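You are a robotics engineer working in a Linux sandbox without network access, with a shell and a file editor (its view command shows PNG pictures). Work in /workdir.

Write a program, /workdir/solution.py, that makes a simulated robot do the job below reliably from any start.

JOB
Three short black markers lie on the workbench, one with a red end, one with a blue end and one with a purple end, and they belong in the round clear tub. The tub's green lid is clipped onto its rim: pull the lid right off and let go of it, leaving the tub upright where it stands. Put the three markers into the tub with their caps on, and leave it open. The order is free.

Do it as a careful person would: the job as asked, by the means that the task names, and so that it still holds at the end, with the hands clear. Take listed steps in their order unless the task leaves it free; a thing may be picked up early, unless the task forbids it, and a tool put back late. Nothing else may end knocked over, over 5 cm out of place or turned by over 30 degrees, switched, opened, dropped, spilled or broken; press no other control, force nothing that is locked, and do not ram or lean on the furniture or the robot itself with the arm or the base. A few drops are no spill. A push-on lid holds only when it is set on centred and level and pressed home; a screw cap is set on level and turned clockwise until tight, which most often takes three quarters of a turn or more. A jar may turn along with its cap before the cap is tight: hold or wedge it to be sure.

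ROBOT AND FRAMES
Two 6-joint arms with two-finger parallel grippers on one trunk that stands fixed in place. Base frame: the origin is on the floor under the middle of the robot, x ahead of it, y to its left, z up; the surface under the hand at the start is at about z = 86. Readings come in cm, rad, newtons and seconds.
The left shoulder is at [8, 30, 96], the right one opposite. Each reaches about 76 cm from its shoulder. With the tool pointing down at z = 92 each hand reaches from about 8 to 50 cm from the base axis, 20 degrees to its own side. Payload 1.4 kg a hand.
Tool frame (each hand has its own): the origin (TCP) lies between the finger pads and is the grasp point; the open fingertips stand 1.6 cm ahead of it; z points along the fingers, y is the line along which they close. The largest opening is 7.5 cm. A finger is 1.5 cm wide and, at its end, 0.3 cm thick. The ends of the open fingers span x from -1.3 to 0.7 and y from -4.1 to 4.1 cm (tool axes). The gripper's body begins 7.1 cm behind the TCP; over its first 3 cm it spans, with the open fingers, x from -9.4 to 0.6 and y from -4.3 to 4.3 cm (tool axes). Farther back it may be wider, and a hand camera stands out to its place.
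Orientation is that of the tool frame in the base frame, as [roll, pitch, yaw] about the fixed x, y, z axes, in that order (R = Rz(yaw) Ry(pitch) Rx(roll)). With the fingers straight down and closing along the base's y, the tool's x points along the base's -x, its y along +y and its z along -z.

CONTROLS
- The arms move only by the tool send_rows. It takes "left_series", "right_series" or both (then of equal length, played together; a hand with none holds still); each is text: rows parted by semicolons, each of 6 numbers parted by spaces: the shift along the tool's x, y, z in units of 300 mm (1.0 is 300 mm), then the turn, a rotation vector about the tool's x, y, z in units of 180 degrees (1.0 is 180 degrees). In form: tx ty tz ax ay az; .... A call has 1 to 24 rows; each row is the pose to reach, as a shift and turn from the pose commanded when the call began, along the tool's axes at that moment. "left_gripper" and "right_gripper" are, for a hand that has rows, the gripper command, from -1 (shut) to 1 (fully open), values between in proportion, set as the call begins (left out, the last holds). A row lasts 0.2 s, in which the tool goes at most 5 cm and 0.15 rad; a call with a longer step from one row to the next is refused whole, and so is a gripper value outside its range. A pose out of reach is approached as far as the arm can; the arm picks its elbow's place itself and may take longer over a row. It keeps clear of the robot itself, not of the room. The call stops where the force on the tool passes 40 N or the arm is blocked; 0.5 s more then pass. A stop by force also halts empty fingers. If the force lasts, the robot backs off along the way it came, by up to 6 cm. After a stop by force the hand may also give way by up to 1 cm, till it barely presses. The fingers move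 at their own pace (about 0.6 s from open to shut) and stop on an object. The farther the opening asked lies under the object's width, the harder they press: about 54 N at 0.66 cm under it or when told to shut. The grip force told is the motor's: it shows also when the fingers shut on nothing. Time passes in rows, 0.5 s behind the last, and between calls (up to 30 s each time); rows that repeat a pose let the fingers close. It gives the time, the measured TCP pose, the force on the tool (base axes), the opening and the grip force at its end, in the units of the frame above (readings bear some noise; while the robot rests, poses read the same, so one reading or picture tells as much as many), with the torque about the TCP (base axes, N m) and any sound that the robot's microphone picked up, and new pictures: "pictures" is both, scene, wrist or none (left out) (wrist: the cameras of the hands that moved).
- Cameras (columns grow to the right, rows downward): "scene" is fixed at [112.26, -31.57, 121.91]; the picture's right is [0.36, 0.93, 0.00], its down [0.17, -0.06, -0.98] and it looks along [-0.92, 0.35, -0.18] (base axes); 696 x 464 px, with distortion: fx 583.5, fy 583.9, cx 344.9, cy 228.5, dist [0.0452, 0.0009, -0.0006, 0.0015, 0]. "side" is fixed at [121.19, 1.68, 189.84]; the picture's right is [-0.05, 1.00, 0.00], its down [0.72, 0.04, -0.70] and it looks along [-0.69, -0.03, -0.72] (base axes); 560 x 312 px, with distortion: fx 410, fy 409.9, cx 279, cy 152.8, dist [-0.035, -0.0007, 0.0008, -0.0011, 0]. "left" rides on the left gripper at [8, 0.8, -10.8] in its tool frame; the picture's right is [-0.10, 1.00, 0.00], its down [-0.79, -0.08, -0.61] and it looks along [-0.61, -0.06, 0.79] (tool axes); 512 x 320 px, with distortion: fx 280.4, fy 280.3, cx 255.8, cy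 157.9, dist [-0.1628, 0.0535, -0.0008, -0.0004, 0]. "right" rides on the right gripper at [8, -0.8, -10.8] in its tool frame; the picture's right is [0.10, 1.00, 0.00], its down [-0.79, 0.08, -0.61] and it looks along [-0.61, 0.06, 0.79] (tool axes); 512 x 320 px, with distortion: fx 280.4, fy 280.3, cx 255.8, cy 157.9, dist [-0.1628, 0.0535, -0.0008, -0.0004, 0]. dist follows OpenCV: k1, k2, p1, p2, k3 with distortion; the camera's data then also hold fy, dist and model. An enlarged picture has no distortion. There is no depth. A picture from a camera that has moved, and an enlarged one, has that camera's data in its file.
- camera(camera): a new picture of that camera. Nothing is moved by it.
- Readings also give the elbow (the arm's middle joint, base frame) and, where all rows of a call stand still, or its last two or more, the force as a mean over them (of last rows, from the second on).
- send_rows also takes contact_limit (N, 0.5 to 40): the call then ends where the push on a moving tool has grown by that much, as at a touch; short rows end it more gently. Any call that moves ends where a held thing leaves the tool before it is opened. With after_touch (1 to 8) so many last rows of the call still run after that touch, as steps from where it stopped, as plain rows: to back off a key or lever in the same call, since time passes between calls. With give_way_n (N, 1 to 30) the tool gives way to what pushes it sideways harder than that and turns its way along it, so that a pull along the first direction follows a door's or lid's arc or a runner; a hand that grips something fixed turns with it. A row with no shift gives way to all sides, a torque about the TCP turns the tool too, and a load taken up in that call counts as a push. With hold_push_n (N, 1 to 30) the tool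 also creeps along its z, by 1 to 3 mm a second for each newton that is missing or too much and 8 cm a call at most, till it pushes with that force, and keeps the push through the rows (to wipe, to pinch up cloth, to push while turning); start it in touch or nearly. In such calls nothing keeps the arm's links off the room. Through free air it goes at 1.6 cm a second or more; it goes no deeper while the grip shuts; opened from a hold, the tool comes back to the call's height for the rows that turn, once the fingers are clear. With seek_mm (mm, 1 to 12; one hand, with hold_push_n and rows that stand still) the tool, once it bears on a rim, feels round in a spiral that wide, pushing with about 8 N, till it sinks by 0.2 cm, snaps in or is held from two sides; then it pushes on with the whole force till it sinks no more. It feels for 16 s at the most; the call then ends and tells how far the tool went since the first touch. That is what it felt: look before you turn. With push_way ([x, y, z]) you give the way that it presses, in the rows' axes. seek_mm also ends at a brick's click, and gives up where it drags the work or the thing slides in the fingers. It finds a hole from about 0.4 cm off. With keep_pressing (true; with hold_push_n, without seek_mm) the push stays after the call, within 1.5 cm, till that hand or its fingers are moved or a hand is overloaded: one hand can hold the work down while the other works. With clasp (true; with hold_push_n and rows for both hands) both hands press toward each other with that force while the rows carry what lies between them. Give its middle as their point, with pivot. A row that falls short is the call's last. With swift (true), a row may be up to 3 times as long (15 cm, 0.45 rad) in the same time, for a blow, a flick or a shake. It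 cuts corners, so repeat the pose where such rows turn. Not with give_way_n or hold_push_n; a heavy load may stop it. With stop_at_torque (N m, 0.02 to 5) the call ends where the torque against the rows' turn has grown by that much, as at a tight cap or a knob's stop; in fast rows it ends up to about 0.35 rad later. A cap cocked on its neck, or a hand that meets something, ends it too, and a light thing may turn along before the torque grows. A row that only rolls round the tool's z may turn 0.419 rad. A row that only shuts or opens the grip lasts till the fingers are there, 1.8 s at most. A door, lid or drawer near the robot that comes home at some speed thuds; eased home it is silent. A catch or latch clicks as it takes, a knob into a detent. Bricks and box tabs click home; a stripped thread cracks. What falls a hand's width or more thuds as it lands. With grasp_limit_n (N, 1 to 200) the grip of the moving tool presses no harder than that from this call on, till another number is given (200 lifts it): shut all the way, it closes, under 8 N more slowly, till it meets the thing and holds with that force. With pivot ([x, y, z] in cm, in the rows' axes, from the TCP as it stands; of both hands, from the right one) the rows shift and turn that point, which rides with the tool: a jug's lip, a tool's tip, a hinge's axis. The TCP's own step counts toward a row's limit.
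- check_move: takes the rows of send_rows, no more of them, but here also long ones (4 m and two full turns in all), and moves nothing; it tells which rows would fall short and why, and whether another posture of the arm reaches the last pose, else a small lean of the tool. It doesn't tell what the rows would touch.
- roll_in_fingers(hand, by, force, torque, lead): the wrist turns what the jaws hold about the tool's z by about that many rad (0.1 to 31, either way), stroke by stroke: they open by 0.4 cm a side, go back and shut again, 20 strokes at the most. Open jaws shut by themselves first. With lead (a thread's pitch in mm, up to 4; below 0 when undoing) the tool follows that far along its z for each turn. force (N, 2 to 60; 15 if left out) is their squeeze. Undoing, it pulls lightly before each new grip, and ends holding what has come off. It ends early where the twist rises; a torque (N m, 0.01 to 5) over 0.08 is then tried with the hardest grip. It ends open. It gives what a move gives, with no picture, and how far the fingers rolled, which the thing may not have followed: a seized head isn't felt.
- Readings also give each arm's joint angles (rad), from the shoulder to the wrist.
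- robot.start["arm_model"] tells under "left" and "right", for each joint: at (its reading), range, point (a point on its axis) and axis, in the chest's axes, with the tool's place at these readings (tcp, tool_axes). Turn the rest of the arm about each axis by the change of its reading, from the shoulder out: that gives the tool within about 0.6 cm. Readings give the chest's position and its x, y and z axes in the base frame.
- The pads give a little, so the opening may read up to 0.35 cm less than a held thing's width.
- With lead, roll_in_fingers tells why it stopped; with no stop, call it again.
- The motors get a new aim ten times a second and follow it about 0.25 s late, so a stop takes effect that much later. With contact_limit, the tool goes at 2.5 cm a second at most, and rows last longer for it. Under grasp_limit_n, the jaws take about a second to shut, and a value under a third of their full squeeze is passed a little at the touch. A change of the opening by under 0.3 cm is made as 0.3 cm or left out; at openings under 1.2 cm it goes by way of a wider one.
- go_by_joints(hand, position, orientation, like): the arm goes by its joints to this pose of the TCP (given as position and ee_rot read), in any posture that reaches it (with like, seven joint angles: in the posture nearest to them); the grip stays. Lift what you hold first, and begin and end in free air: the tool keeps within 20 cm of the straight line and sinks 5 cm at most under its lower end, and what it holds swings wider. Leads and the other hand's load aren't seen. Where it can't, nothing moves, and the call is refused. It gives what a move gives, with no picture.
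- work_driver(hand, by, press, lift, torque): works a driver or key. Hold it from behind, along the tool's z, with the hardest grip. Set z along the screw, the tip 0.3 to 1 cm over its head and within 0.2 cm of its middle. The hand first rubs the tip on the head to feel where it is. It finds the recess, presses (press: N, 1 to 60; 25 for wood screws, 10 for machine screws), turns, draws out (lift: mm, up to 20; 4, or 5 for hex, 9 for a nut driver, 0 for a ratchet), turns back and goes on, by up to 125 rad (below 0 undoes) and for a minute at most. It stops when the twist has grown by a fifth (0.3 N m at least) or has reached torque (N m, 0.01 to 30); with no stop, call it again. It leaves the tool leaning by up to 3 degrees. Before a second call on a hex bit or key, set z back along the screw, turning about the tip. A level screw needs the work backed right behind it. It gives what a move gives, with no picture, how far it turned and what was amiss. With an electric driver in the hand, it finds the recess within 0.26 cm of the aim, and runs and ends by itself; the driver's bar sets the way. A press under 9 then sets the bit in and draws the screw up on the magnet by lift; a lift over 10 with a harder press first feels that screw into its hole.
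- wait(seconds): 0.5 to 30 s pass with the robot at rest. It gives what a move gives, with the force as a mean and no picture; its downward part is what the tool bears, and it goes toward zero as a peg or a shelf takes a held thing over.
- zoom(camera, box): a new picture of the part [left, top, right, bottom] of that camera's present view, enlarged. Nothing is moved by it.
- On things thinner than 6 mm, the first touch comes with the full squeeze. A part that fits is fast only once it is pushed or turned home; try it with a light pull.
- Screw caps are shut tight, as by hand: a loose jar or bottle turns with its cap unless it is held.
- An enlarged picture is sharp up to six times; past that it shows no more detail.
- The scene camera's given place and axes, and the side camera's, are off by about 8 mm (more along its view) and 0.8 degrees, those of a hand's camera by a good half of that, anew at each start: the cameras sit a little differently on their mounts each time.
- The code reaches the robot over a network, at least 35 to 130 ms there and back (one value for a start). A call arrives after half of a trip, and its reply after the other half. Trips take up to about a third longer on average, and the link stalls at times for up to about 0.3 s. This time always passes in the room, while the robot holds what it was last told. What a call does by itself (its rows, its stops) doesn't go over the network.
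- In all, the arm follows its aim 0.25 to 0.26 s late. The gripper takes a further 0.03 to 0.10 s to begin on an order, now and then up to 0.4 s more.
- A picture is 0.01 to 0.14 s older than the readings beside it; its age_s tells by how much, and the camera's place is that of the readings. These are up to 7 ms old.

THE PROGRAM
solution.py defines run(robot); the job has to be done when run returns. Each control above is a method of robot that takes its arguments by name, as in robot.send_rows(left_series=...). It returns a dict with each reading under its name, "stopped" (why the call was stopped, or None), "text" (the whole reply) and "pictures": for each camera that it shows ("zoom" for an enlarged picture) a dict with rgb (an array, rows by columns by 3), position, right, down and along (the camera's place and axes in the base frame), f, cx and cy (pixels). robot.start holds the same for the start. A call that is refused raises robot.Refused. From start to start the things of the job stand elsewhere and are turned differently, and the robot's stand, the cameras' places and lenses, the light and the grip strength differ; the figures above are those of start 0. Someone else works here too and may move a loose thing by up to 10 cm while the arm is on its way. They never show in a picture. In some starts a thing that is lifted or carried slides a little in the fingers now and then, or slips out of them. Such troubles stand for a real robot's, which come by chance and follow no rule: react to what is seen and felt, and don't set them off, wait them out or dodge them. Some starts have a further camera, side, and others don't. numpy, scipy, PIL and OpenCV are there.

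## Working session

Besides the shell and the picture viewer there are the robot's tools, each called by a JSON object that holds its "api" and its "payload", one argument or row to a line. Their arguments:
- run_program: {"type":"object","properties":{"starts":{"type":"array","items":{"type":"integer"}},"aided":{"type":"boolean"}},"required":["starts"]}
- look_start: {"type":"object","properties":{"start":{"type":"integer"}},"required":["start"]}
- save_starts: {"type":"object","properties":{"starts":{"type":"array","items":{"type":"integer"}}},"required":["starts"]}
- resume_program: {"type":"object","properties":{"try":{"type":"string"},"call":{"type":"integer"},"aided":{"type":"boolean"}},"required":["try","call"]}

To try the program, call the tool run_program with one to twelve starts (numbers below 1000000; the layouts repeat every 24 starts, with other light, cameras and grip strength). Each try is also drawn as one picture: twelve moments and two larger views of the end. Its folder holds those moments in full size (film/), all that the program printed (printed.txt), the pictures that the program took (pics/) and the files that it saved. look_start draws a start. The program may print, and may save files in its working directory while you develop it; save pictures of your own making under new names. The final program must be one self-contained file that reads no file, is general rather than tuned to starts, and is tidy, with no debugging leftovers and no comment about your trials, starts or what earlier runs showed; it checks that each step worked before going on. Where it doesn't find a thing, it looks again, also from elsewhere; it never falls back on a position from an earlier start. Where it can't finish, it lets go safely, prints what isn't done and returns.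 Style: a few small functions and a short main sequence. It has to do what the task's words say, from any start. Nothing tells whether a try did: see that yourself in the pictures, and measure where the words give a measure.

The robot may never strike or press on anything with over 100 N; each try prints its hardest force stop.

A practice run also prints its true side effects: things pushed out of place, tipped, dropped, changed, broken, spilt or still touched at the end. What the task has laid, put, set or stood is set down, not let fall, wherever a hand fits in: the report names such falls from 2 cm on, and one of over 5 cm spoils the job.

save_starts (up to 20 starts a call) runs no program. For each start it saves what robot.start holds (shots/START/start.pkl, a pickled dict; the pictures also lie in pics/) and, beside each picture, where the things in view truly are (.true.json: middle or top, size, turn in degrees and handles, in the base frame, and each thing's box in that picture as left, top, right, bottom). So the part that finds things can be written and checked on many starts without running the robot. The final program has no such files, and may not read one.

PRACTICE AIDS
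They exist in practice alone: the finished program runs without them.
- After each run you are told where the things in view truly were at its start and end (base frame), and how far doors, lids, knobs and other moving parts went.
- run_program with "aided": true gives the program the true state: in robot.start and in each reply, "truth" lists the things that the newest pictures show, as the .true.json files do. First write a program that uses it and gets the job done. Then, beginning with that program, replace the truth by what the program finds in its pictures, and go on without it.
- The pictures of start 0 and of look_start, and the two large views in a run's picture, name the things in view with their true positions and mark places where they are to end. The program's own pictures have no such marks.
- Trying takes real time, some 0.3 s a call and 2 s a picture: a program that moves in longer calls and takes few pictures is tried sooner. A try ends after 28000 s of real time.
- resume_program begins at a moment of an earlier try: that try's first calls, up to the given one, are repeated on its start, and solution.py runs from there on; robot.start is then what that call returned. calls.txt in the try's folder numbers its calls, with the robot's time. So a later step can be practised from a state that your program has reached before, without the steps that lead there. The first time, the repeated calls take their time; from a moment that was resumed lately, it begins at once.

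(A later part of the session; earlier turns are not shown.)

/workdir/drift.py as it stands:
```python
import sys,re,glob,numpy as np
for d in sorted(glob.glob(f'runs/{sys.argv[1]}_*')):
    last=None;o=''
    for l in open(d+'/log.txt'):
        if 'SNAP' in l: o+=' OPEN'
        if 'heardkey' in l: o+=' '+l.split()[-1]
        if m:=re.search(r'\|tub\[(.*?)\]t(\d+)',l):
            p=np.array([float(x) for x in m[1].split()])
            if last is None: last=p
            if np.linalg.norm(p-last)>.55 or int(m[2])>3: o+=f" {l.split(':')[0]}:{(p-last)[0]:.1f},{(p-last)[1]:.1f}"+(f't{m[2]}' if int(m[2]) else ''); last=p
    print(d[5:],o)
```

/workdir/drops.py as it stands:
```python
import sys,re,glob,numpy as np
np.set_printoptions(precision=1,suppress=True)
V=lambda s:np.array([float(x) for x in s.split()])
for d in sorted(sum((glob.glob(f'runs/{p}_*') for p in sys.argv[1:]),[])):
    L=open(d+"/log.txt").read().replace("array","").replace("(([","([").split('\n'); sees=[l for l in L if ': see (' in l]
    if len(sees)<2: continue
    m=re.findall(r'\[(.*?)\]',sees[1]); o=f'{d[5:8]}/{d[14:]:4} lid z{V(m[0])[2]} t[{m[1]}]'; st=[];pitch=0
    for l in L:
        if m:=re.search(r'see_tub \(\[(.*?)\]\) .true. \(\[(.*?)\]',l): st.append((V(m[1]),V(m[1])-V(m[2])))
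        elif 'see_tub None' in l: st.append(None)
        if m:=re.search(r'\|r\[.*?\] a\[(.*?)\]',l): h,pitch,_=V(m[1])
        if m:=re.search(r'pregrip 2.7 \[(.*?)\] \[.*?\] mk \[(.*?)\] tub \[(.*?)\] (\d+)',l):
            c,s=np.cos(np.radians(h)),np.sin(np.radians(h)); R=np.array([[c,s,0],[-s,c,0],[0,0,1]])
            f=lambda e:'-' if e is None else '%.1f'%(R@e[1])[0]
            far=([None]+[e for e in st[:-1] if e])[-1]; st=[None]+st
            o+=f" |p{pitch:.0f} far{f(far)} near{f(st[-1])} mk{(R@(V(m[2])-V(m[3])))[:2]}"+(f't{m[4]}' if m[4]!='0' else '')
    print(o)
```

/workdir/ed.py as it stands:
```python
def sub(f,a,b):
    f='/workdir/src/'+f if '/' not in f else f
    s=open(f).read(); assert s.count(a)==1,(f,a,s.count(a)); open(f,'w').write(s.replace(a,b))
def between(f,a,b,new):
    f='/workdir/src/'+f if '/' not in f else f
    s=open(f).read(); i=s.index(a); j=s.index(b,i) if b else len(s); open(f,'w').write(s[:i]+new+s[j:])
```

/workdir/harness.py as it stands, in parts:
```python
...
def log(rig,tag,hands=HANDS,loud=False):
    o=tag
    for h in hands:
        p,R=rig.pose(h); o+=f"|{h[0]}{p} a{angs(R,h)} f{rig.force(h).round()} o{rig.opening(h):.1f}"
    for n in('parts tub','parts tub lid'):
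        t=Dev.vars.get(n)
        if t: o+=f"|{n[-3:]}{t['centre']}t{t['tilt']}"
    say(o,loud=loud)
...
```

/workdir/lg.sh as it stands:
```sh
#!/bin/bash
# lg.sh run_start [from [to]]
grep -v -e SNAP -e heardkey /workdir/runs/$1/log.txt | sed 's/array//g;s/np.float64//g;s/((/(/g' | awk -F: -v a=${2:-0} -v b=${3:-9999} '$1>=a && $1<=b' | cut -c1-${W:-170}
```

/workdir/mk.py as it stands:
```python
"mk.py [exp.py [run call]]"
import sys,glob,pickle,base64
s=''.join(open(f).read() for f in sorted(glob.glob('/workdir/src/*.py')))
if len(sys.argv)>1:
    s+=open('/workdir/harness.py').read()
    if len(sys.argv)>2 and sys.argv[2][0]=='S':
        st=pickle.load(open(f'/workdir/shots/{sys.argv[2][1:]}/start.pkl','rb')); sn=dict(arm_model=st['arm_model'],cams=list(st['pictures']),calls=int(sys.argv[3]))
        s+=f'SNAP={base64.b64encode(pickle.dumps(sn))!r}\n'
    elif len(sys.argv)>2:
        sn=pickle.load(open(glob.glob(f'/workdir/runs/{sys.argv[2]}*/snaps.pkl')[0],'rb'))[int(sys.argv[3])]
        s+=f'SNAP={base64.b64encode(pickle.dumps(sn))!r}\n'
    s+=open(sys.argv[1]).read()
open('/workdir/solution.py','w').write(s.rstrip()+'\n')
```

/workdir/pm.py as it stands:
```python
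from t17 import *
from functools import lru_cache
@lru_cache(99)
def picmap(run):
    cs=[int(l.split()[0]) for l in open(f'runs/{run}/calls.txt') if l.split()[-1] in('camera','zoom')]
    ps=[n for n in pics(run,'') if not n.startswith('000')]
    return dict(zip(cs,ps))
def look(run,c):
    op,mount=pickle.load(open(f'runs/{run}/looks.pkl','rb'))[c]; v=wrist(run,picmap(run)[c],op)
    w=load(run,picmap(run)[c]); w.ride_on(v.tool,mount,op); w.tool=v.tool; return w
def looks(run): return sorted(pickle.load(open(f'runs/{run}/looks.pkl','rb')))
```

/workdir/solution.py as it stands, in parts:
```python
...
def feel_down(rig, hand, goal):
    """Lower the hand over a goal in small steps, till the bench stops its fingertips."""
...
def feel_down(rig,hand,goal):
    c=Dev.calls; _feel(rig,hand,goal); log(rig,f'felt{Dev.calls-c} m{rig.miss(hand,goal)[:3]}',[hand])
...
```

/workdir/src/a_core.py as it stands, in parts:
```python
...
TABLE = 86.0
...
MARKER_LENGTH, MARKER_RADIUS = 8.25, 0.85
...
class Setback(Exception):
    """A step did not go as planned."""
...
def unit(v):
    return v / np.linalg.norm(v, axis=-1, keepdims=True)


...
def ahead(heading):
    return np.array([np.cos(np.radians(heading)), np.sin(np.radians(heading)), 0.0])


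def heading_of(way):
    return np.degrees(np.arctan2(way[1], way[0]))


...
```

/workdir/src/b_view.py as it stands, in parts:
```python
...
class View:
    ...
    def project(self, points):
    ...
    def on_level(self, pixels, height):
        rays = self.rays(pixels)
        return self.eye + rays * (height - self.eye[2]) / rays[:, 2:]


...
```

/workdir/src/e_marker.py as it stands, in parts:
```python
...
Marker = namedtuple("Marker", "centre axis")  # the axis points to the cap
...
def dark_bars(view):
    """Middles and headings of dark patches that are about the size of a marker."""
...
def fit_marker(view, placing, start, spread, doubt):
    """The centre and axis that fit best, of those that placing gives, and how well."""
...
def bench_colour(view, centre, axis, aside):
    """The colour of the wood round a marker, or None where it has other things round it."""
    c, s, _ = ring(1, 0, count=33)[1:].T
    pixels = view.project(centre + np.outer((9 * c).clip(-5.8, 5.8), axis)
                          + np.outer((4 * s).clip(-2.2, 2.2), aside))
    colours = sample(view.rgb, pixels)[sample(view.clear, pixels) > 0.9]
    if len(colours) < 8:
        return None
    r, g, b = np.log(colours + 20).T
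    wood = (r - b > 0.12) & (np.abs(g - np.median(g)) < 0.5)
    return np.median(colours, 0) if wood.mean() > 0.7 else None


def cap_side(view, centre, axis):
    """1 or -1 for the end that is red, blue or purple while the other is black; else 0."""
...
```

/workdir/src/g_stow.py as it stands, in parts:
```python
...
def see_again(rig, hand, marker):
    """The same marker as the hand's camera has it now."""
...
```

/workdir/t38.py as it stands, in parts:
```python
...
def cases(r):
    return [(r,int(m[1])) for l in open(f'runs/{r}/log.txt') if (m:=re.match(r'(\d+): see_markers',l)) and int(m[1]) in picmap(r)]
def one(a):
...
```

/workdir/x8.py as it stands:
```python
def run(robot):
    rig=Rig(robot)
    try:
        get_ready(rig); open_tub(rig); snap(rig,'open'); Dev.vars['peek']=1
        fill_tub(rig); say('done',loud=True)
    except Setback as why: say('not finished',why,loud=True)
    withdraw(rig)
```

View /workdir/v/a.png

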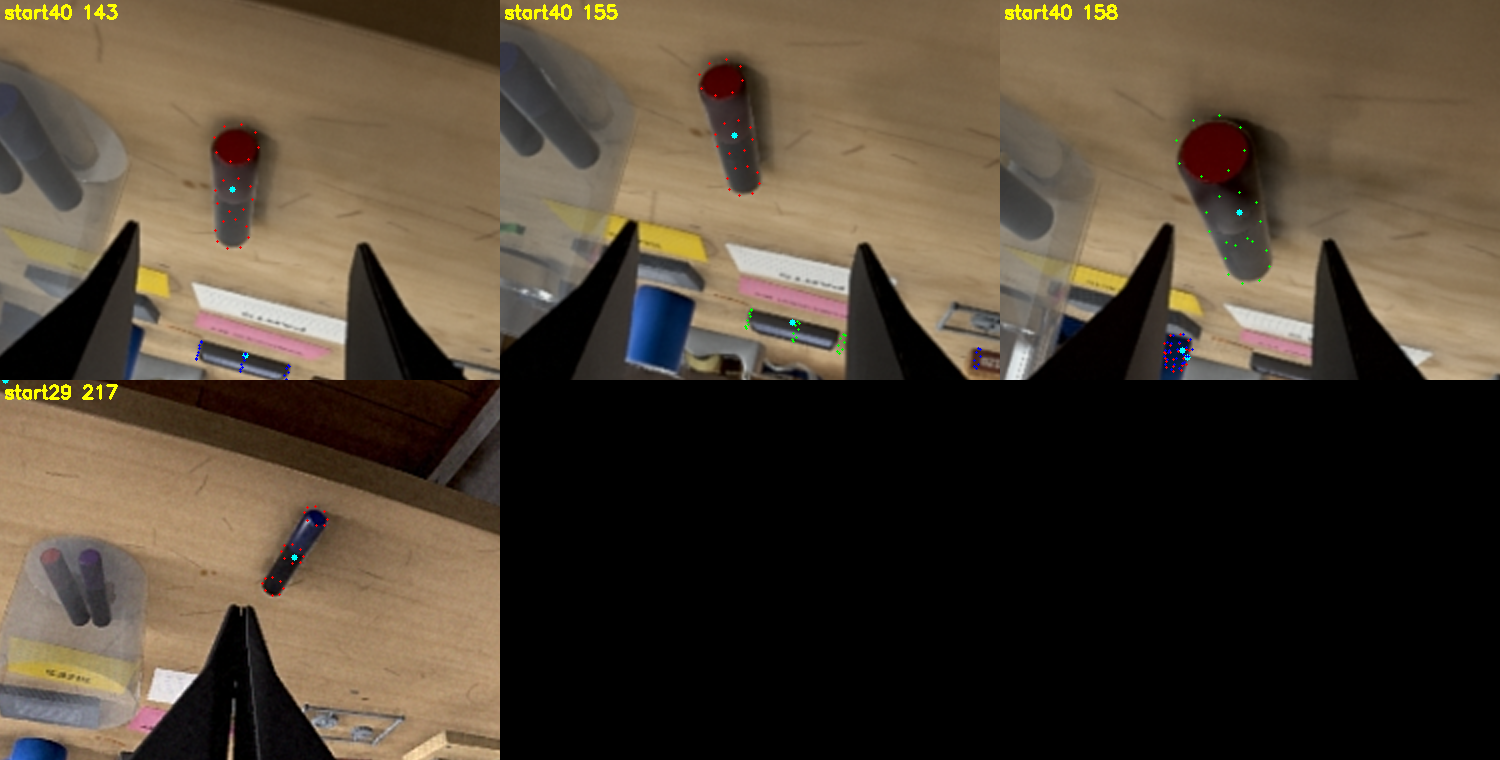

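```bash
cd /workdir && python - <<'EOF'
from ed import sub,between
between('e_marker.py','def see_markers','        if sign:','''def fit_lying(view, place, heading, off):
    """The marker that fits best where one shows within about off of this place, and how well."""
    centre, axis, fit = fit_marker(view, partial(lying, view.eye), [*place, 0, np.radians(heading)],
                                   [off, off, 1.8, 0.15], doubt=[0, 0, 0.004, 0])
    on_bench = centre[0] < 72 and abs(centre[2] - TABLE - MARKER_RADIUS) < 5
    return Marker(centre, axis), fit * on_bench


def see_markers(view):
    """The markers that lie on the bench in this view."""
    found, markers = [], []
    for bar in dark_bars(view):
        (centre, axis), fit = fit_lying(view, *bar, 2)
        sign = fit > 0.45 and cap_side(view, centre, axis)
''')
between('g_stow.py','def see_again','def touch_down','''def see_again(rig, hand, marker):
    """The same marker as the hand's camera has it now; by its outline alone where sheen hides its colours."""
    def off(seen):
        return np.linalg.norm((seen.centre - marker.centre)[:2]) + 35 * (1 - seen.axis @ marker.axis)

    view = rig.look(hand)
    place = view.on_level(view.project(marker.centre), TABLE + MARKER_RADIUS)[0, :2]
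    outline, fit = fit_lying(view, place, heading_of(marker.axis), 0.6)
    for seen in sorted(see_markers(view), key=off) + [outline] * int(fit > 0.45):
        if off(seen) < 4:
            return seen
    raise Setback("the marker is not where it was")


''')
EOF
python mk.py; cat t38.py; cat > t49.py <<'EOF'
from pm import *
import re,glob
# brightness of the wood round accepted markers against the picture's
V=lambda s:np.array([float(x) for x in s.split()])
rows=[]
for d in sorted(glob.glob('runs/04[012]_*')+glob.glob('runs/038_*')):
    r=d[5:]
    for l in open(d+'/log.txt').read().replace('array','').split('\n'):
        if m:=re.match(r'(\d+): see_markers (.*)',l):
            F=re.findall(r'\(\(\[([^\]]*)\]\) (-?\d+) \(\[([^\]]*)\]',m[2])
            if not F: continue
            v=look(r,int(m[1])); ref=np.percentile(v.rgb[...,1][v.clear>0],70)
            for c,h,t in F:
                c,t=V(c),V(t); a=ahead(int(h)); b=bench_colour(v,c,a,unit(np.cross(a,v.eye-c)))
                if b is not None: rows.append((round(float(b[1]/ref),2),r,m[1],c,round(np.linalg.norm((c-t)[:2]),1)))
rows.sort(key=lambda x:x[0]); print(len(rows))
for x in rows[:12]: print(x)
print([x for x in rows[12:] if x[-1]>4])
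EOF
python t49.py
```

```text
from pm import *
import glob,os,re,old_sol,time
from multiprocessing import Pool
def cases(r):
    return [(r,int(m[1])) for l in open(f'runs/{r}/log.txt') if (m:=re.match(r'(\d+): see_markers',l)) and int(m[1]) in picmap(r)]
def one(a):
    r,c=a; v=look(r,c); t=time.time(); n=see_markers(v); t=time.time()-t
    f=f'/tmp/old_{r}_{c}.pkl'
    if not os.path.exists(f): pickle.dump([tuple(m) for m in old_sol.see_markers(v)],open(f,'wb'))
    o=[Marker(*m) for m in pickle.load(open(f,'rb'))]
    size=lambda m:1+.1*v.f*MARKER_RADIUS/np.linalg.norm(m.centre-v.eye)
    sc=lambda L:[(m.centre,round(float(marker_score(v,size(m))(m.centre[None],m.axis[None])[0]),2)) for m in L]
    return r,c,sc(o),sc(n),t
if __name__=='__main__':
    jobs=sum((cases(os.path.basename(d)) for d in sorted(glob.glob('runs/03[68]_*'))),[]); print(len(jobs))
    res=Pool(2).map(one,jobs,4); k=0
    for r,c,o,n,t in res:
        lone=lambda A,B:[(p.round(1),s) for p,s in A if all(np.linalg.norm(p-q)>.8 for q,_ in B)]
        k+=len(n)
        if lone(o,n) or lone(n,o): print(r[4:],c,'old',*lone(o,n),'new',*lone(n,o))
    print(k,np.mean([x[-1] for x in res]))
548
(0.29, '042_start29', '217', array([35.7,  8.2, 85.8]), np.float64(14.3))
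(0.61, '040_start279', '115', array([52. ,  3.1, 86.1]), np.float64(0.7))
(0.63, '041_start260', '89', array([52.4,  8.2, 87.8]), np.float64(0.2))
(0.64, '041_start260', '87', array([52.4,  8.1, 87.9]), np.float64(0.1))
(0.65, '042_start35', '83', array([57.7,  6.4, 88.4]), np.float64(0.7))
(0.66, '040_start260', '105', array([52.6,  8.2, 87.8]), np.float64(0.4))
(0.66, '040_start260', '107', array([52.5,  8.3, 87.8]), np.float64(0.4))
(0.67, '042_start35', '149', array([49.9,  3.8, 87.8]), np.float64(1.3))
(0.7, '038_start101', '119', array([55.4,  7.9, 86.6]), np.float64(3.5))
(0.7, '040_start279', '110', array([51.4,  2.6, 85. ]), np.float64(1.3))
(0.7, '042_start35', '146', array([57.7,  6.5, 88.2]), np.float64(0.8))
(0.71, '041_start27', '91', array([58.1,  6.5, 87.8]), np.float64(0.5))
[(0.72, '038_start24', '104', array([51.7, 16.1, 85. ]), np.float64(5.4)), (0.74, '038_start3', '80', array([60.1, 16.8, 84.9]), np.float64(8.7)), (0.76, '038_start3', '161', array([64.4,  6.1, 82.5]), np.float64(5.3)), (0.76, '038_start76', '189', array([54.4, 18.1, 84.8]), np.float64(8.7)), (0.77, '038_start152', '79', array([52.8, 18.3, 84.3]), np.float64(7.6)), (0.77, '038_start3', '77', array([60.5, 17.6, 83. ]), np.float64(9.4)), (0.79, '038_start24', '160', array([52.5, 17.4, 84.4]), np.float64(6.8)), (0.79, '038_start76', '241', array([57.2,  8. , 86.7]), np.float64(4.4)), (0.8, '038_start3', '165', array([68. ,  8. , 84.8]), np.float64(9.1)), (0.8, '038_start3', '240', array([56.3,  7.7, 85.4]), np.float64(5.4)), (0.81, '038_start24', '174', array([52.2, 16.5, 85.1]), np.float64(6.0)), (0.82, '038_start3', '238', array([57.7,  8.2, 84.9]), np.float64(6.9)), (0.82, '038_start76', '236', array([58.8,  9. , 86.1]), np.float64(6.3)), (0.83, '038_start24', '112', array([51.3, 18.5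, 85.1]), np.float64(6.8)), (0.84, '038_start152', '155', array([58.9,  9.1, 85.5]), np.float64(6.4)), (0.86, '038_start152', '110', array([49.9, 17.5, 86.1]), np.float64(5.2)), (0.87, '038_start76', '185', array([55.8,  9.5, 85.7]), np.float64(4.3)), (0.91, '038_start76', '189', array([59.5,  8.7, 86.8]), np.float64(6.8)), (0.92, '038_start76', '193', array([58.4,  8.1, 87.2]), np.float64(5.5))]
```

```bash
cd /workdir && python - <<'EOF'
from ed import sub,between
sub('e_marker.py','''    return np.median(colours, 0) if wood.mean() > 0.7 else None
''','''    floor = np.median(colours[:, 1]) < 0.42 * np.percentile(view.rgb[view.clear > 0][:, 1], 70)
    return np.median(colours, 0) if wood.mean() > 0.7 and not floor else None
''')
sub('g_stow.py','''"""The same marker as the hand's camera has it now; by its outline alone where sheen hides its colours."""''','''"""The same marker as the hand's camera has it now; its outline does where sheen hides its colours."""''')
EOF
python mk.py; python - <<'EOF'
import sys; sys.argv=['x']
from pm import *
print(see_markers(look('042_start29',217)))
class R:
    def __init__(s,r,c): s.a=r,c
    def look(s,h): return look(*s.a)
for r,c,m in (('041_start27',151,Marker(np.array([50.8,4.7,88.2]),-ahead(-3))),('040_start76',146,Marker(np.array([52.2,6.4,88.4]),-ahead(7))),('042_start40',143,Marker(np.array([51.9,-6,83.3]),-ahead(-2))),('042_start40',158,Marker(np.array([53.2,-6.2,84.8]),-ahead(1))),('042_start29',220,Marker(np.array([35.7,8.2,85.8]),-ahead(1)))):
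    try: print(see_again(R(r,c),'right',m))
    except Setback as e: print(e)
EOF
python mk.py x8.py
```

```text
[Marker(centre=array([48.6 ,  3.56, 87.6 ]), axis=array([-1.  , -0.04, -0.  ]))]
Marker(centre=array([52.4 ,  5.04, 87.08]), axis=array([-1.  ,  0.05,  0.  ]))
Marker(centre=array([52.52,  6.34, 88.02]), axis=array([-0.99, -0.13,  0.  ]))
Marker(centre=array([54.51, -6.34, 83.76]), axis=array([-1.  ,  0.02,  0.  ]))
Marker(centre=array([53.64, -6.21, 85.33]), axis=array([-1.  , -0.02,  0.  ]))
the marker is not where it was
```

{"api": "run_program", "payload": {
  "starts": [40,41,37,39,44,26],
  "aided": true
}}

```text
start 40: the program ran to its end; ended at 334 s after 182 calls; force stops 0; side effects: none; picture: runs/043_start40/film.png
truly, at the start (base frame, cm): parts tub middle [54.4, -15.3, 91.5], turned -6.0 degrees; mini marker middle [52.3, -5.0, 86.9], turned -90.0 degrees; mini marker middle [58.3, 1.0, 86.9], turned -90.0 degrees; mini marker middle [52.3, 8.0, 86.9], turned -90.0 degrees; parts tub lid middle [54.4, -15.3, 96.7], turned -6.0 degrees; marker cap middle [49.3, 8.0, 86.9], turned -90.0 degrees; marker cap middle [49.3, -5.0, 86.9], turned -90.0 degrees; thick printed peg middle [70.5, -34.5, 87.5], turned -90.0 degrees; printed peg middle [72.0, -29.5, 87.5], turned -90.0 degrees; marker cap middle [55.3, 1.0, 86.9], turned -90.0 degrees; printed hook middle [73.1, -41.6, 86.4], turned -140.0 degrees; index card middle [73.0, -16.5, 86.1], turned -94.0 degrees; printed roller middle [77.8, 36.4, 89.5], turned -90.0 degrees; model gear middle [77.5, 19.2, 86.3], turned -84.0 degrees; model kit runner middle [76.0, 16.0, 86.3], turned -84.0 degrees; model wheel middle [74.7, 13.3, 86.3], turned -84.0 degrees
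truly, at the end (base frame, cm): parts tub middle [54.7, -14.0, 91.5], turned -10.0 degrees; mini marker middle [54.6, -14.0, 88.2], turned -86.0 degrees; mini marker middle [55.6, -15.1, 87.3], turned -67.0 degrees; mini marker middle [54.8, -12.5, 87.2], turned 102.0 degrees; parts tub lid middle [50.7, -34.1, 86.5], turned -30.0 degrees; marker cap middle [51.8, -14.9, 87.7], turned -86.0 degrees; marker cap middle [52.8, -16.3, 87.3], turned -67.0 degrees; marker cap middle [51.9, -13.2, 87.2], turned 102.0 degrees; thick printed peg middle [70.5, -34.5, 87.5], turned -90.0 degrees; printed peg middle [72.0, -29.5, 87.5], turned -90.0 degrees
truly, parts that move: bent steel tab turns from -20 (shut) to 70 (open) degrees: 40 at the start, 40 to 40 on the way, 40 at the end
181: done

start 41: the program ran to its end; ended at 311 s after 169 calls; force stops 0; side effects: none; picture: runs/043_start41/film.png
truly, at the start (base frame, cm): parts tub middle [54.0, -22.3, 91.5], turned 69.0 degrees; mini marker middle [47.3, 0.0, 86.9], turned -90.0 degrees; mini marker middle [53.3, 6.0, 86.9], turned -90.0 degrees; mini marker middle [47.3, 13.0, 86.9], turned -90.0 degrees; marker cap middle [44.3, 13.0, 86.9], turned -90.0 degrees; parts tub lid middle [54.0, -22.3, 96.7], turned 69.0 degrees; marker cap middle [50.3, 6.0, 86.9], turned -90.0 degrees; marker cap middle [44.3, 0.0, 86.9], turned -90.0 degrees; model kit runner middle [71.0, 21.0, 86.3], turned -84.0 degrees; model wheel middle [69.7, 18.3, 86.3], turned -84.0 degrees; thick printed peg middle [65.5, -29.5, 87.5], turned -90.0 degrees; printed peg middle [67.0, -24.5, 87.5], turned -90.0 degrees; printed hook middle [68.1, -36.6, 86.4], turned -140.0 degrees; index card middle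 [68.5, 3.5, 86.1], turned -87.0 degrees; index card middle [68.0, -11.5, 86.1], turned -94.0 degrees
truly, at the end (base frame, cm): parts tub middle [55.0, -21.2, 91.5], turned 67.0 degrees; mini marker middle [55.6, -20.5, 87.2], turned -94.0 degrees; mini marker middle [55.2, -22.7, 87.3], turned -98.0 degrees; mini marker middle [55.9, -20.9, 88.9], turned -111.0 degrees; parts tub lid middle [50.3, -40.3, 86.5], turned 39.0 degrees; marker cap middle [52.2, -22.3, 87.3], turned -98.0 degrees; marker cap middle [53.2, -19.7, 89.0], turned -112.0 degrees; marker cap middle [52.7, -20.3, 87.2], turned -94.0 degrees; thick printed peg middle [65.5, -29.5, 87.5], turned -90.0 degrees; printed peg middle [67.0, -24.5, 87.5], turned -90.0 degrees; printed hook middle [68.1, -36.6, 86.4], turned -140.0 degrees; bent steel tab middle [72.2, 37.0, 88.7], turned to 40.0 degrees (shut -20.0, open 70.0); model kit runner middle [71.0, 21.0, 86.3], turned -84.0 degrees; model gear middle [72.5, 24.2, 86.3], turned -84.0 degrees; model wheel middle [69.7, 18.3, 86.3], turned -84.0 degrees; printed roller middle [72.8, 41.4, 89.5], turned -90.0 degrees
truly, parts that move: bent steel tab turns from -20 (shut) to 70 (open) degrees: 40 at the start, 40 to 40 on the way, 40 at the end; bench scale tare button slides from 0 (shut) to 2 (open) mm: -0 at the start, -0 to -0 on the way, -0 at the end
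168: done

start 37: the program ran to its end; ended at 326 s after 184 calls; force stops 0; side effects: none; picture: runs/043_start37/film.png
truly, at the start (base frame, cm): parts tub middle [47.4, -21.8, 91.5], turned 62.0 degrees; mini marker middle [52.3, -5.0, 86.9], turned -90.0 degrees; mini marker middle [58.3, 1.0, 86.9], turned -90.0 degrees; mini marker middle [52.3, 8.0, 86.9], turned -90.0 degrees; parts tub lid middle [47.4, -21.8, 96.7], turned 62.0 degrees; marker cap middle [49.3, 8.0, 86.9], turned -90.0 degrees; marker cap middle [49.3, -5.0, 86.9], turned -90.0 degrees; marker cap middle [55.3, 1.0, 86.9], turned -90.0 degrees; printed roller middle [77.8, 36.4, 89.5], turned -90.0 degrees; model gear middle [77.5, 19.2, 86.3], turned -84.0 degrees; model kit runner middle [76.0, 16.0, 86.3], turned -84.0 degrees; model wheel middle [74.7, 13.3, 86.3], turned -84.0 degrees; slotted bracket middle [78.2, 44.5, 88.2], slid to 0.0 (shut -0.5, open 0.5); printed peg middle [72.0, -29.5, 87.5], turned -90.0 degrees; big socket screw middle [77.8, 47.0, 88.8], turned to 0.0 degrees (shut 0.0, open 200.0); index card middle [73.0, -16.5, 86.1], turned -94.0 degrees
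truly, at the end (base frame, cm): parts tub middle [47.6, -21.5, 91.5], turned 68.0 degrees; mini marker middle [47.5, -20.1, 87.3], turned -70.0 degrees; mini marker middle [47.8, -21.5, 88.2], turned -78.0 degrees; mini marker middle [48.4, -22.8, 87.2], turned 106.0 degrees; marker cap middle [44.9, -22.4, 88.3], turned -78.0 degrees; marker cap middle [45.5, -23.6, 87.2], turned 106.0 degrees; marker cap middle [44.7, -21.1, 87.3], turned -70.0 degrees; parts tub lid middle [52.1, -41.6, 86.5], turned 40.0 degrees; thick printed peg middle [70.5, -34.5, 87.5], turned -90.0 degrees; printed peg middle [72.0, -29.5, 87.5], turned -90.0 degrees
truly, parts that move: slotted bracket slides from -5 (shut) to 5 (open) mm: 0 at the start, 0 to 0 on the way, 0 at the end; big socket screw turns from 0 (shut) to 200 (open) degrees: 0 at the start, 0 to 0 on the way, 0 at the end; bent steel tab turns from -20 (shut) to 70 (open) degrees: 40 at the start, 40 to 40 on the way, 40 at the end
183: done

start 39: the program ran to its end; ended at 534 s after 290 calls; force stops 0; side effects: none; picture: runs/043_start39/film.png
truly, at the start (base frame, cm): parts tub middle [52.7, -11.8, 91.5], turned -88.0 degrees; mini marker middle [57.3, 0.0, 86.9], turned -90.0 degrees; mini marker middle [63.3, 6.0, 86.9], turned -90.0 degrees; mini marker middle [57.3, 13.0, 86.9], turned -90.0 degrees; marker cap middle [54.3, 13.0, 86.9], turned -90.0 degrees; parts tub lid middle [52.7, -11.8, 96.7], turned -88.0 degrees; marker cap middle [60.3, 6.0, 86.9], turned -90.0 degrees; marker cap middle [54.3, 0.0, 86.9], turned -90.0 degrees; thick printed peg middle [75.5, -29.5, 87.5], turned -90.0 degrees; model kit runner middle [81.0, 21.0, 86.3], turned -84.0 degrees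; model wheel middle [79.7, 18.3, 86.3], turned -84.0 degrees; model gear middle [82.5, 24.2, 86.3], turned -84.0 degrees; index card middle [78.0, -11.5, 86.1], turned -94.0 degrees; printed roller middle [82.8, 41.4, 89.5], turned -90.0 degrees
truly, at the end (base frame, cm): parts tub middle [53.5, -10.5, 91.5], turned -89.0 degrees; mini marker middle [54.1, -11.9, 87.3], turned 101.0 degrees; mini marker middle [53.6, -10.7, 88.4], turned -75.0 degrees; mini marker middle [53.4, -9.5, 87.3], turned -76.0 degrees; parts tub lid middle [56.0, -30.4, 86.5], turned -111.0 degrees; marker cap middle [50.7, -11.3, 88.5], turned -75.0 degrees; marker cap middle [51.2, -12.5, 87.3], turned 101.0 degrees; marker cap middle [50.5, -10.2, 87.3], turned -76.0 degrees
truly, parts that move: bent steel tab turns from -20 (shut) to 70 (open) degrees: 40 at the start, 40 to 40 on the way, 40 at the end
289: done

start 44: the program ran to its end; ended at 337 s after 189 calls; force stops 0; side effects: none; picture: runs/043_start44/film.png
truly, at the start (base frame, cm): parts tub middle [61.4, -14.6, 91.5], turned -20.0 degrees; mini marker middle [52.3, -5.0, 86.9], turned -90.0 degrees; mini marker middle [58.3, 1.0, 86.9], turned -90.0 degrees; mini marker middle [52.3, 8.0, 86.9], turned -90.0 degrees; marker cap middle [49.3, 8.0, 86.9], turned -90.0 degrees; marker cap middle [49.3, -5.0, 86.9], turned -90.0 degrees; parts tub lid middle [61.4, -14.6, 96.7], turned -20.0 degrees; thick printed peg middle [70.5, -34.5, 87.5], turned -90.0 degrees; printed peg middle [72.0, -29.5, 87.5], turned -90.0 degrees; marker cap middle [55.3, 1.0, 86.9], turned -90.0 degrees; printed hook middle [73.1, -41.6, 86.4], turned -140.0 degrees; index card middle [73.0,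 -16.5, 86.1], turned -94.0 degrees; printed roller middle [77.8, 36.4, 89.5], turned -90.0 degrees; model gear middle [77.5, 19.2, 86.3], turned -84.0 degrees; model kit runner middle [76.0, 16.0, 86.3], turned -84.0 degrees; model wheel middle [74.7, 13.3, 86.3], turned -84.0 degrees
truly, at the end (base frame, cm): parts tub middle [62.0, -13.7, 91.5], turned -17.0 degrees; mini marker middle [61.4, -12.6, 87.3], turned -49.0 degrees; mini marker middle [61.9, -13.4, 88.9], turned -65.0 degrees; mini marker middle [62.6, -14.7, 87.3], turned 141.0 degrees; parts tub lid middle [58.7, -32.5, 86.5], turned -40.0 degrees; marker cap middle [59.2, -14.7, 88.9], turned -65.0 degrees; marker cap middle [59.2, -14.6, 87.3], turned -51.0 degrees; marker cap middle [64.6, -12.4, 87.3], turned 143.0 degrees; thick printed peg middle [70.5, -34.5, 87.5], turned -90.0 degrees; printed peg middle [72.0, -29.5, 87.5], turned -90.0 degrees
truly, parts that move: bent steel tab turns from -20 (shut) to 70 (open) degrees: 40 at the start, 40 to 40 on the way, 40 at the end
188: done

start 26: the program ran to its end; ended at 312 s after 177 calls; force stops 0; side effects: none; picture: runs/043_start26/film.png
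truly, at the start (base frame, cm): parts tub middle [44.8, -25.5, 91.5], turned 134.0 degrees; mini marker middle [42.3, 0.0, 86.9], turned -90.0 degrees; mini marker middle [48.3, 6.0, 86.9], turned -90.0 degrees; mini marker middle [42.3, 13.0, 86.9], turned -90.0 degrees; marker cap middle [39.3, 13.0, 86.9], turned -90.0 degrees; parts tub lid middle [44.8, -25.5, 96.7], turned 134.0 degrees; marker cap middle [45.3, 6.0, 86.9], turned -90.0 degrees; thick printed peg middle [60.5, -29.5, 87.5], turned -90.0 degrees; printed hook middle [63.1, -36.6, 86.4], turned -140.0 degrees; model kit runner middle [66.0, 21.0, 86.3], turned -84.0 degrees; model gear middle [67.5, 24.2, 86.3], turned -84.0 degrees; model wheel middle [64.7, 18.3, 86.3], turned -84.0 degrees; bent steel tab middle [67.2, 37.0, 88.7], turned to 40.0 degrees (shut -20.0, open 70.0); printed peg middle [62.0, -24.5, 87.5], turned -90.0 degrees; marker cap middle [39.3, 0.0, 86.9], turned -90.0 degrees; printed roller middle [67.8, 41.4, 89.5], turned -90.0 degrees
truly, at the end (base frame, cm): parts tub middle [46.1, -24.5, 91.5], turned 138.0 degrees; mini marker middle [46.8, -25.8, 87.3], turned -78.0 degrees; mini marker middle [46.3, -24.1, 87.3], turned 103.0 degrees; mini marker middle [46.8, -25.9, 88.9], turned -77.0 degrees; marker cap middle [43.9, -26.6, 89.0], turned -77.0 degrees; marker cap middle [43.9, -26.5, 87.3], turned -78.0 degrees; marker cap middle [43.4, -24.8, 87.3], turned 103.0 degrees; parts tub lid middle [42.4, -41.6, 86.5], turned 120.0 degrees; thick printed peg middle [60.5, -29.5, 87.5], turned -90.0 degrees; printed peg middle [62.0, -24.5, 87.5], turned -90.0 degrees; printed hook middle [63.1, -36.6, 86.4], turned -140.0 degrees; bent steel tab middle [67.2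, 37.0, 88.7], turned to 40.0 degrees (shut -20.0, open 70.0); printed roller middle [67.8, 41.4, 89.5], turned -90.0 degrees; model kit runner middle [66.0, 21.0, 86.3], turned -84.0 degrees; model gear middle [67.5, 24.2, 86.3], turned -84.0 degrees; model wheel middle [64.7, 18.3, 86.3], turned -84.0 degrees
truly, parts that move: bent steel tab turns from -20 (shut) to 70 (open) degrees: 40 at the start, 40 to 40 on the way, 40 at the end; bench scale tare button slides from 0 (shut) to 2 (open) mm: -0 at the start, -0 to -0 on the way, -0 at the end; slotted bracket slides from -5 (shut) to 5 (open) mm: 0 at the start, 0 to 0 on the way, 0 at the end
176: done
```

```bash
cd /workdir && cp solution.py /tmp/last_x8.py; python drift.py 043; python drops.py 043; for d in runs/043_*; do r=${d#runs/}; n=$(grep -m1 felt $d/log.txt | cut -d: -f1); echo $r; W=230 ./lg.sh $r $((n-7)) $((n+1)) | tail -4 | sed 's/|tub[^|]*//'; done; grep -h felt runs/043_*/log.txt | sed 's/.*felt\([0-9]\).*/\1/' | sort | uniq -c; grep -h OOR runs/043_*/log.txt | cut -c1-130
```

```text
043_start26  'pop' 59:0.6,0.3 60:0.4,0.4 OPEN
043_start37  'pop' 60:0.6,0.3 OPEN 'thud'
043_start39  'pop' 46:-0.6,0.0 58:0.5,0.7 OPEN 201:0.6,0.5
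043_start40  'pop' 47:-0.7,0.3 57:0.7,0.6 OPEN 105:0.4,0.4
043_start41  'pop' 51:0.8,0.7 OPEN 'thud'
043_start44  'pop' 63:0.5,0.9 OPEN 'thud' 'thud'
043/26   lid z96.8 t[-2 -3] |p66 far0.2 near0.5 mk[0.2 0.1] |p66 far0.1 near0.5 mk[0.3 0.1] |p66 far0.1 near0.4 mk[ 0.9 -0.1]
043/37   lid z95.5 t[2 4] |p66 far1.5 near0.1 mk[-0.2 -0.2] |p66 far1.5 near0.1 mk[-0.4 -0.2] |p66 far1.4 near0.1 mk[ 0.5 -0.2]
043/39   lid z95.4 t[2 1] |p57 far0.6 near0.6 mk[ 0.2 -0.2] |p60 far0.6 near0.6 mk[ 1.3 -0.4] |p57 far0.6 near0.4 mk[-0.1 -0.2]
043/40   lid z95.0 t[4 -3] |p60 far-1.2 near0.4 mk[ 0.3 -0.2] |p60 far-1.2 near0.3 mk[ 0.5 -0.1] |p60 far-1.0 near0.3 mk[-0.2 -0.1]
043/41   lid z95.6 t[3 2] |p60 far0.1 near0.5 mk[ 0.5 -0.2] |p60 far0.2 near0.4 mk[ 0.4 -0.2] |p60 far0.2 near0.4 mk[ 0.4 -0.2]
043/44   lid z96.9 t[-1 -1] |p42 far-0.1 near1.3 mk[1.1 0.3] |p42 far-0.1 near1.1 mk[1.2 0.1] |p45 far-0.0 near1.2 mk[1.1 0.1]
043_start26
65: m[-0 0 -0.1]|r[37 -46.2 97.1] a[30 30 0] f[-1 0 1] o1.0|lid[41.8 -42.3 92.4]t35
67: m[-0.1 0.1 -0.1]|r[37 -46.3 92.6] a[30 30 0] f[-1 -2 4] o1.0|lid[42.3 -41.9 88.9]t24
68: m[0.3 -0.1 0.8]|r[36.6 -46.1 89.8] a[30 32 0] f[-1 1 0] o2.2|lid[42.0 -41.8 87.2]t6
71: felt3 m[0 -0.1 0.4]|r[36.9 -46.1 88.8] a[31 32 1] f[-4 2 5] o2.2|lid[42.4 -41.6 86.5]t0
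043_start37
64: m[-0.1 -0.1 -0.2]|r[46.8 -44.1 94.5] a[30 30 -0] f[-1 1 1] o1.0|lid[51.4 -41.8 92.6]t27
66: m[0 -0 -0.2]|r[46.7 -44.2 90 ] a[30 29 0] f[-2 -1 3] o1.0|lid[51.5 -41.7 88.7]t22
67: m[0.2 -0.1 1.1]|r[46.5 -44.1 86.8] a[30 32 1] f[0 -1 -0] o2.2|lid[52.1 -41.6 86.5]t0
69: felt2 m[-0.1 0 -0.2]|r[46.8 -44.2 86.6] a[30 31 -0] f[-2 -1 4] o2.2|lid[52.1 -41.6 86.5]t0
043_start39
63: m[-0 -0.1 0.1]|r[50.8 -33.4 94.6] a[30 30 0] f[-4 1 -0] o1.0|lid[55.4 -30.6 92.4]t26
65: m[-0.2 0 -0.3]|r[51 -33.5 90.5] a[30 29 -1] f[-1 -1 4] o1.0|lid[55.7 -30.6 88.7]t22
66: m[0.2 -0.1 0.9]|r[50.5 -33.4 87.4] a[30 32 1] f[1 -1 2] o2.2|lid[55.4 -30.6 86.9]t3
69: felt3 m[-0.3 -0.1 -0.2]|r[51 -33.4 87 ] a[30 30 -0] f[-2 0 4] o2.2|lid[55.9 -30.4 86.7]t2
043_start40
62: m[-0.2 0 -0.1]|r[45.4 -37 95 ] a[30 30 0] f[-3 2 0] o1.0|lid[50.3 -34.3 91.8]t27
64: m[0 0.1 0.1]|r[45.2 -37 90.3] a[30 30 0] f[0 -2 4] o1.0|lid[50.6 -34.1 88.2]t16
65: m[0.2 -0.1 0.5]|r[45.1 -36.8 88 ] a[30 31 0] f[-1 -1 1] o2.2|lid[50.5 -34.1 86.7]t2
66: felt1 m[-0.1 0 -0.8]|r[45.3 -37 87.9] a[30 30 -1] f[-1 -0 5] o2.2|lid[50.7 -34.1 86.7]t2
043_start41
58: m[-0 -0.1 0.1]|r[45 -43.6 95.2] a[30 30 -0] f[3 -4 -1] o1.0|lid[50.0 -41.2 91.8]t30
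60: m[-0.1 -0 0 ]|r[45 -43.7 90.7] a[30 30 -0] f[-1 -1 2] o1.0|lid[50.5 -41.1 88.4]t19
61: m[0.3 -0.3 0.4]|r[44.7 -43.4 88.5] a[31 31 1] f[-0 1 1] o2.2|lid[50.1 -40.4 86.5]t0
64: felt3 m[-0.2 0 -0.4]|r[45.2 -43.7 87.8] a[30 30 -0] f[0 -2 4] o2.2|lid[50.3 -40.4 86.5]t0
043_start44
67: m[-0.2 0.1 -0 ]|r[53.1 -36.4 96.4] a[30 30 0] f[-2 1 0] o1.0|lid[58.4 -32.9 92.6]t28
69: m[-0.1 0.1 -0.4]|r[53 -36.3 92.3] a[30 29 -0] f[-3 2 0] o1.0|lid[58.5 -32.7 88.9]t24
70: m[0.3 0 1.1]|r[52.7 -36.2 88.9] a[31 32 1] f[-0 -1 2] o2.2|lid[58.3 -32.6 86.9]t4
72: felt2 m[0 0 0.1]|r[52.9 -36.2 88.5] a[30 31 1] f[-3 0 4] o2.2|lid[58.5 -32.6 86.7]t2
      3 1
     13 2
     11 3
      2 4
      1 6
2: OOR right can: row 3 (row 3: joint 4 at its end (1 is at the shoulder); short by 0.4 cm and 0.0 rad)
109: OOR left an: row 5 (row 5: joint 4 at its end (1 is at the shoulder); short by 2.1 cm and 0.0 rad)
94: OOR right can: row 1 (row 1: the arm is stretched; short by 0.8 cm and 0.0 rad)
139: OOR right can: row 1 (row 1: the arm can't take that pose from this posture; short by 1.8 cm and 0.0 rad)
146: OOR right can: row 5 (row 5: the arm can't take that pose from this posture; short by 1.1 cm and 0.0 rad)
```

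```bash
cd /workdir && python mk.py && cp solution.py cand_044.py
awk 'length>105{print FILENAME":"FNR": "length": "$0}' src/*.py; wc solution.py
```

```text
src/g_stow.py:63: 106:     """The same marker as the hand's camera has it now; its outline does where sheen hides its colours."""
 1271  7384 59007 solution.py
```

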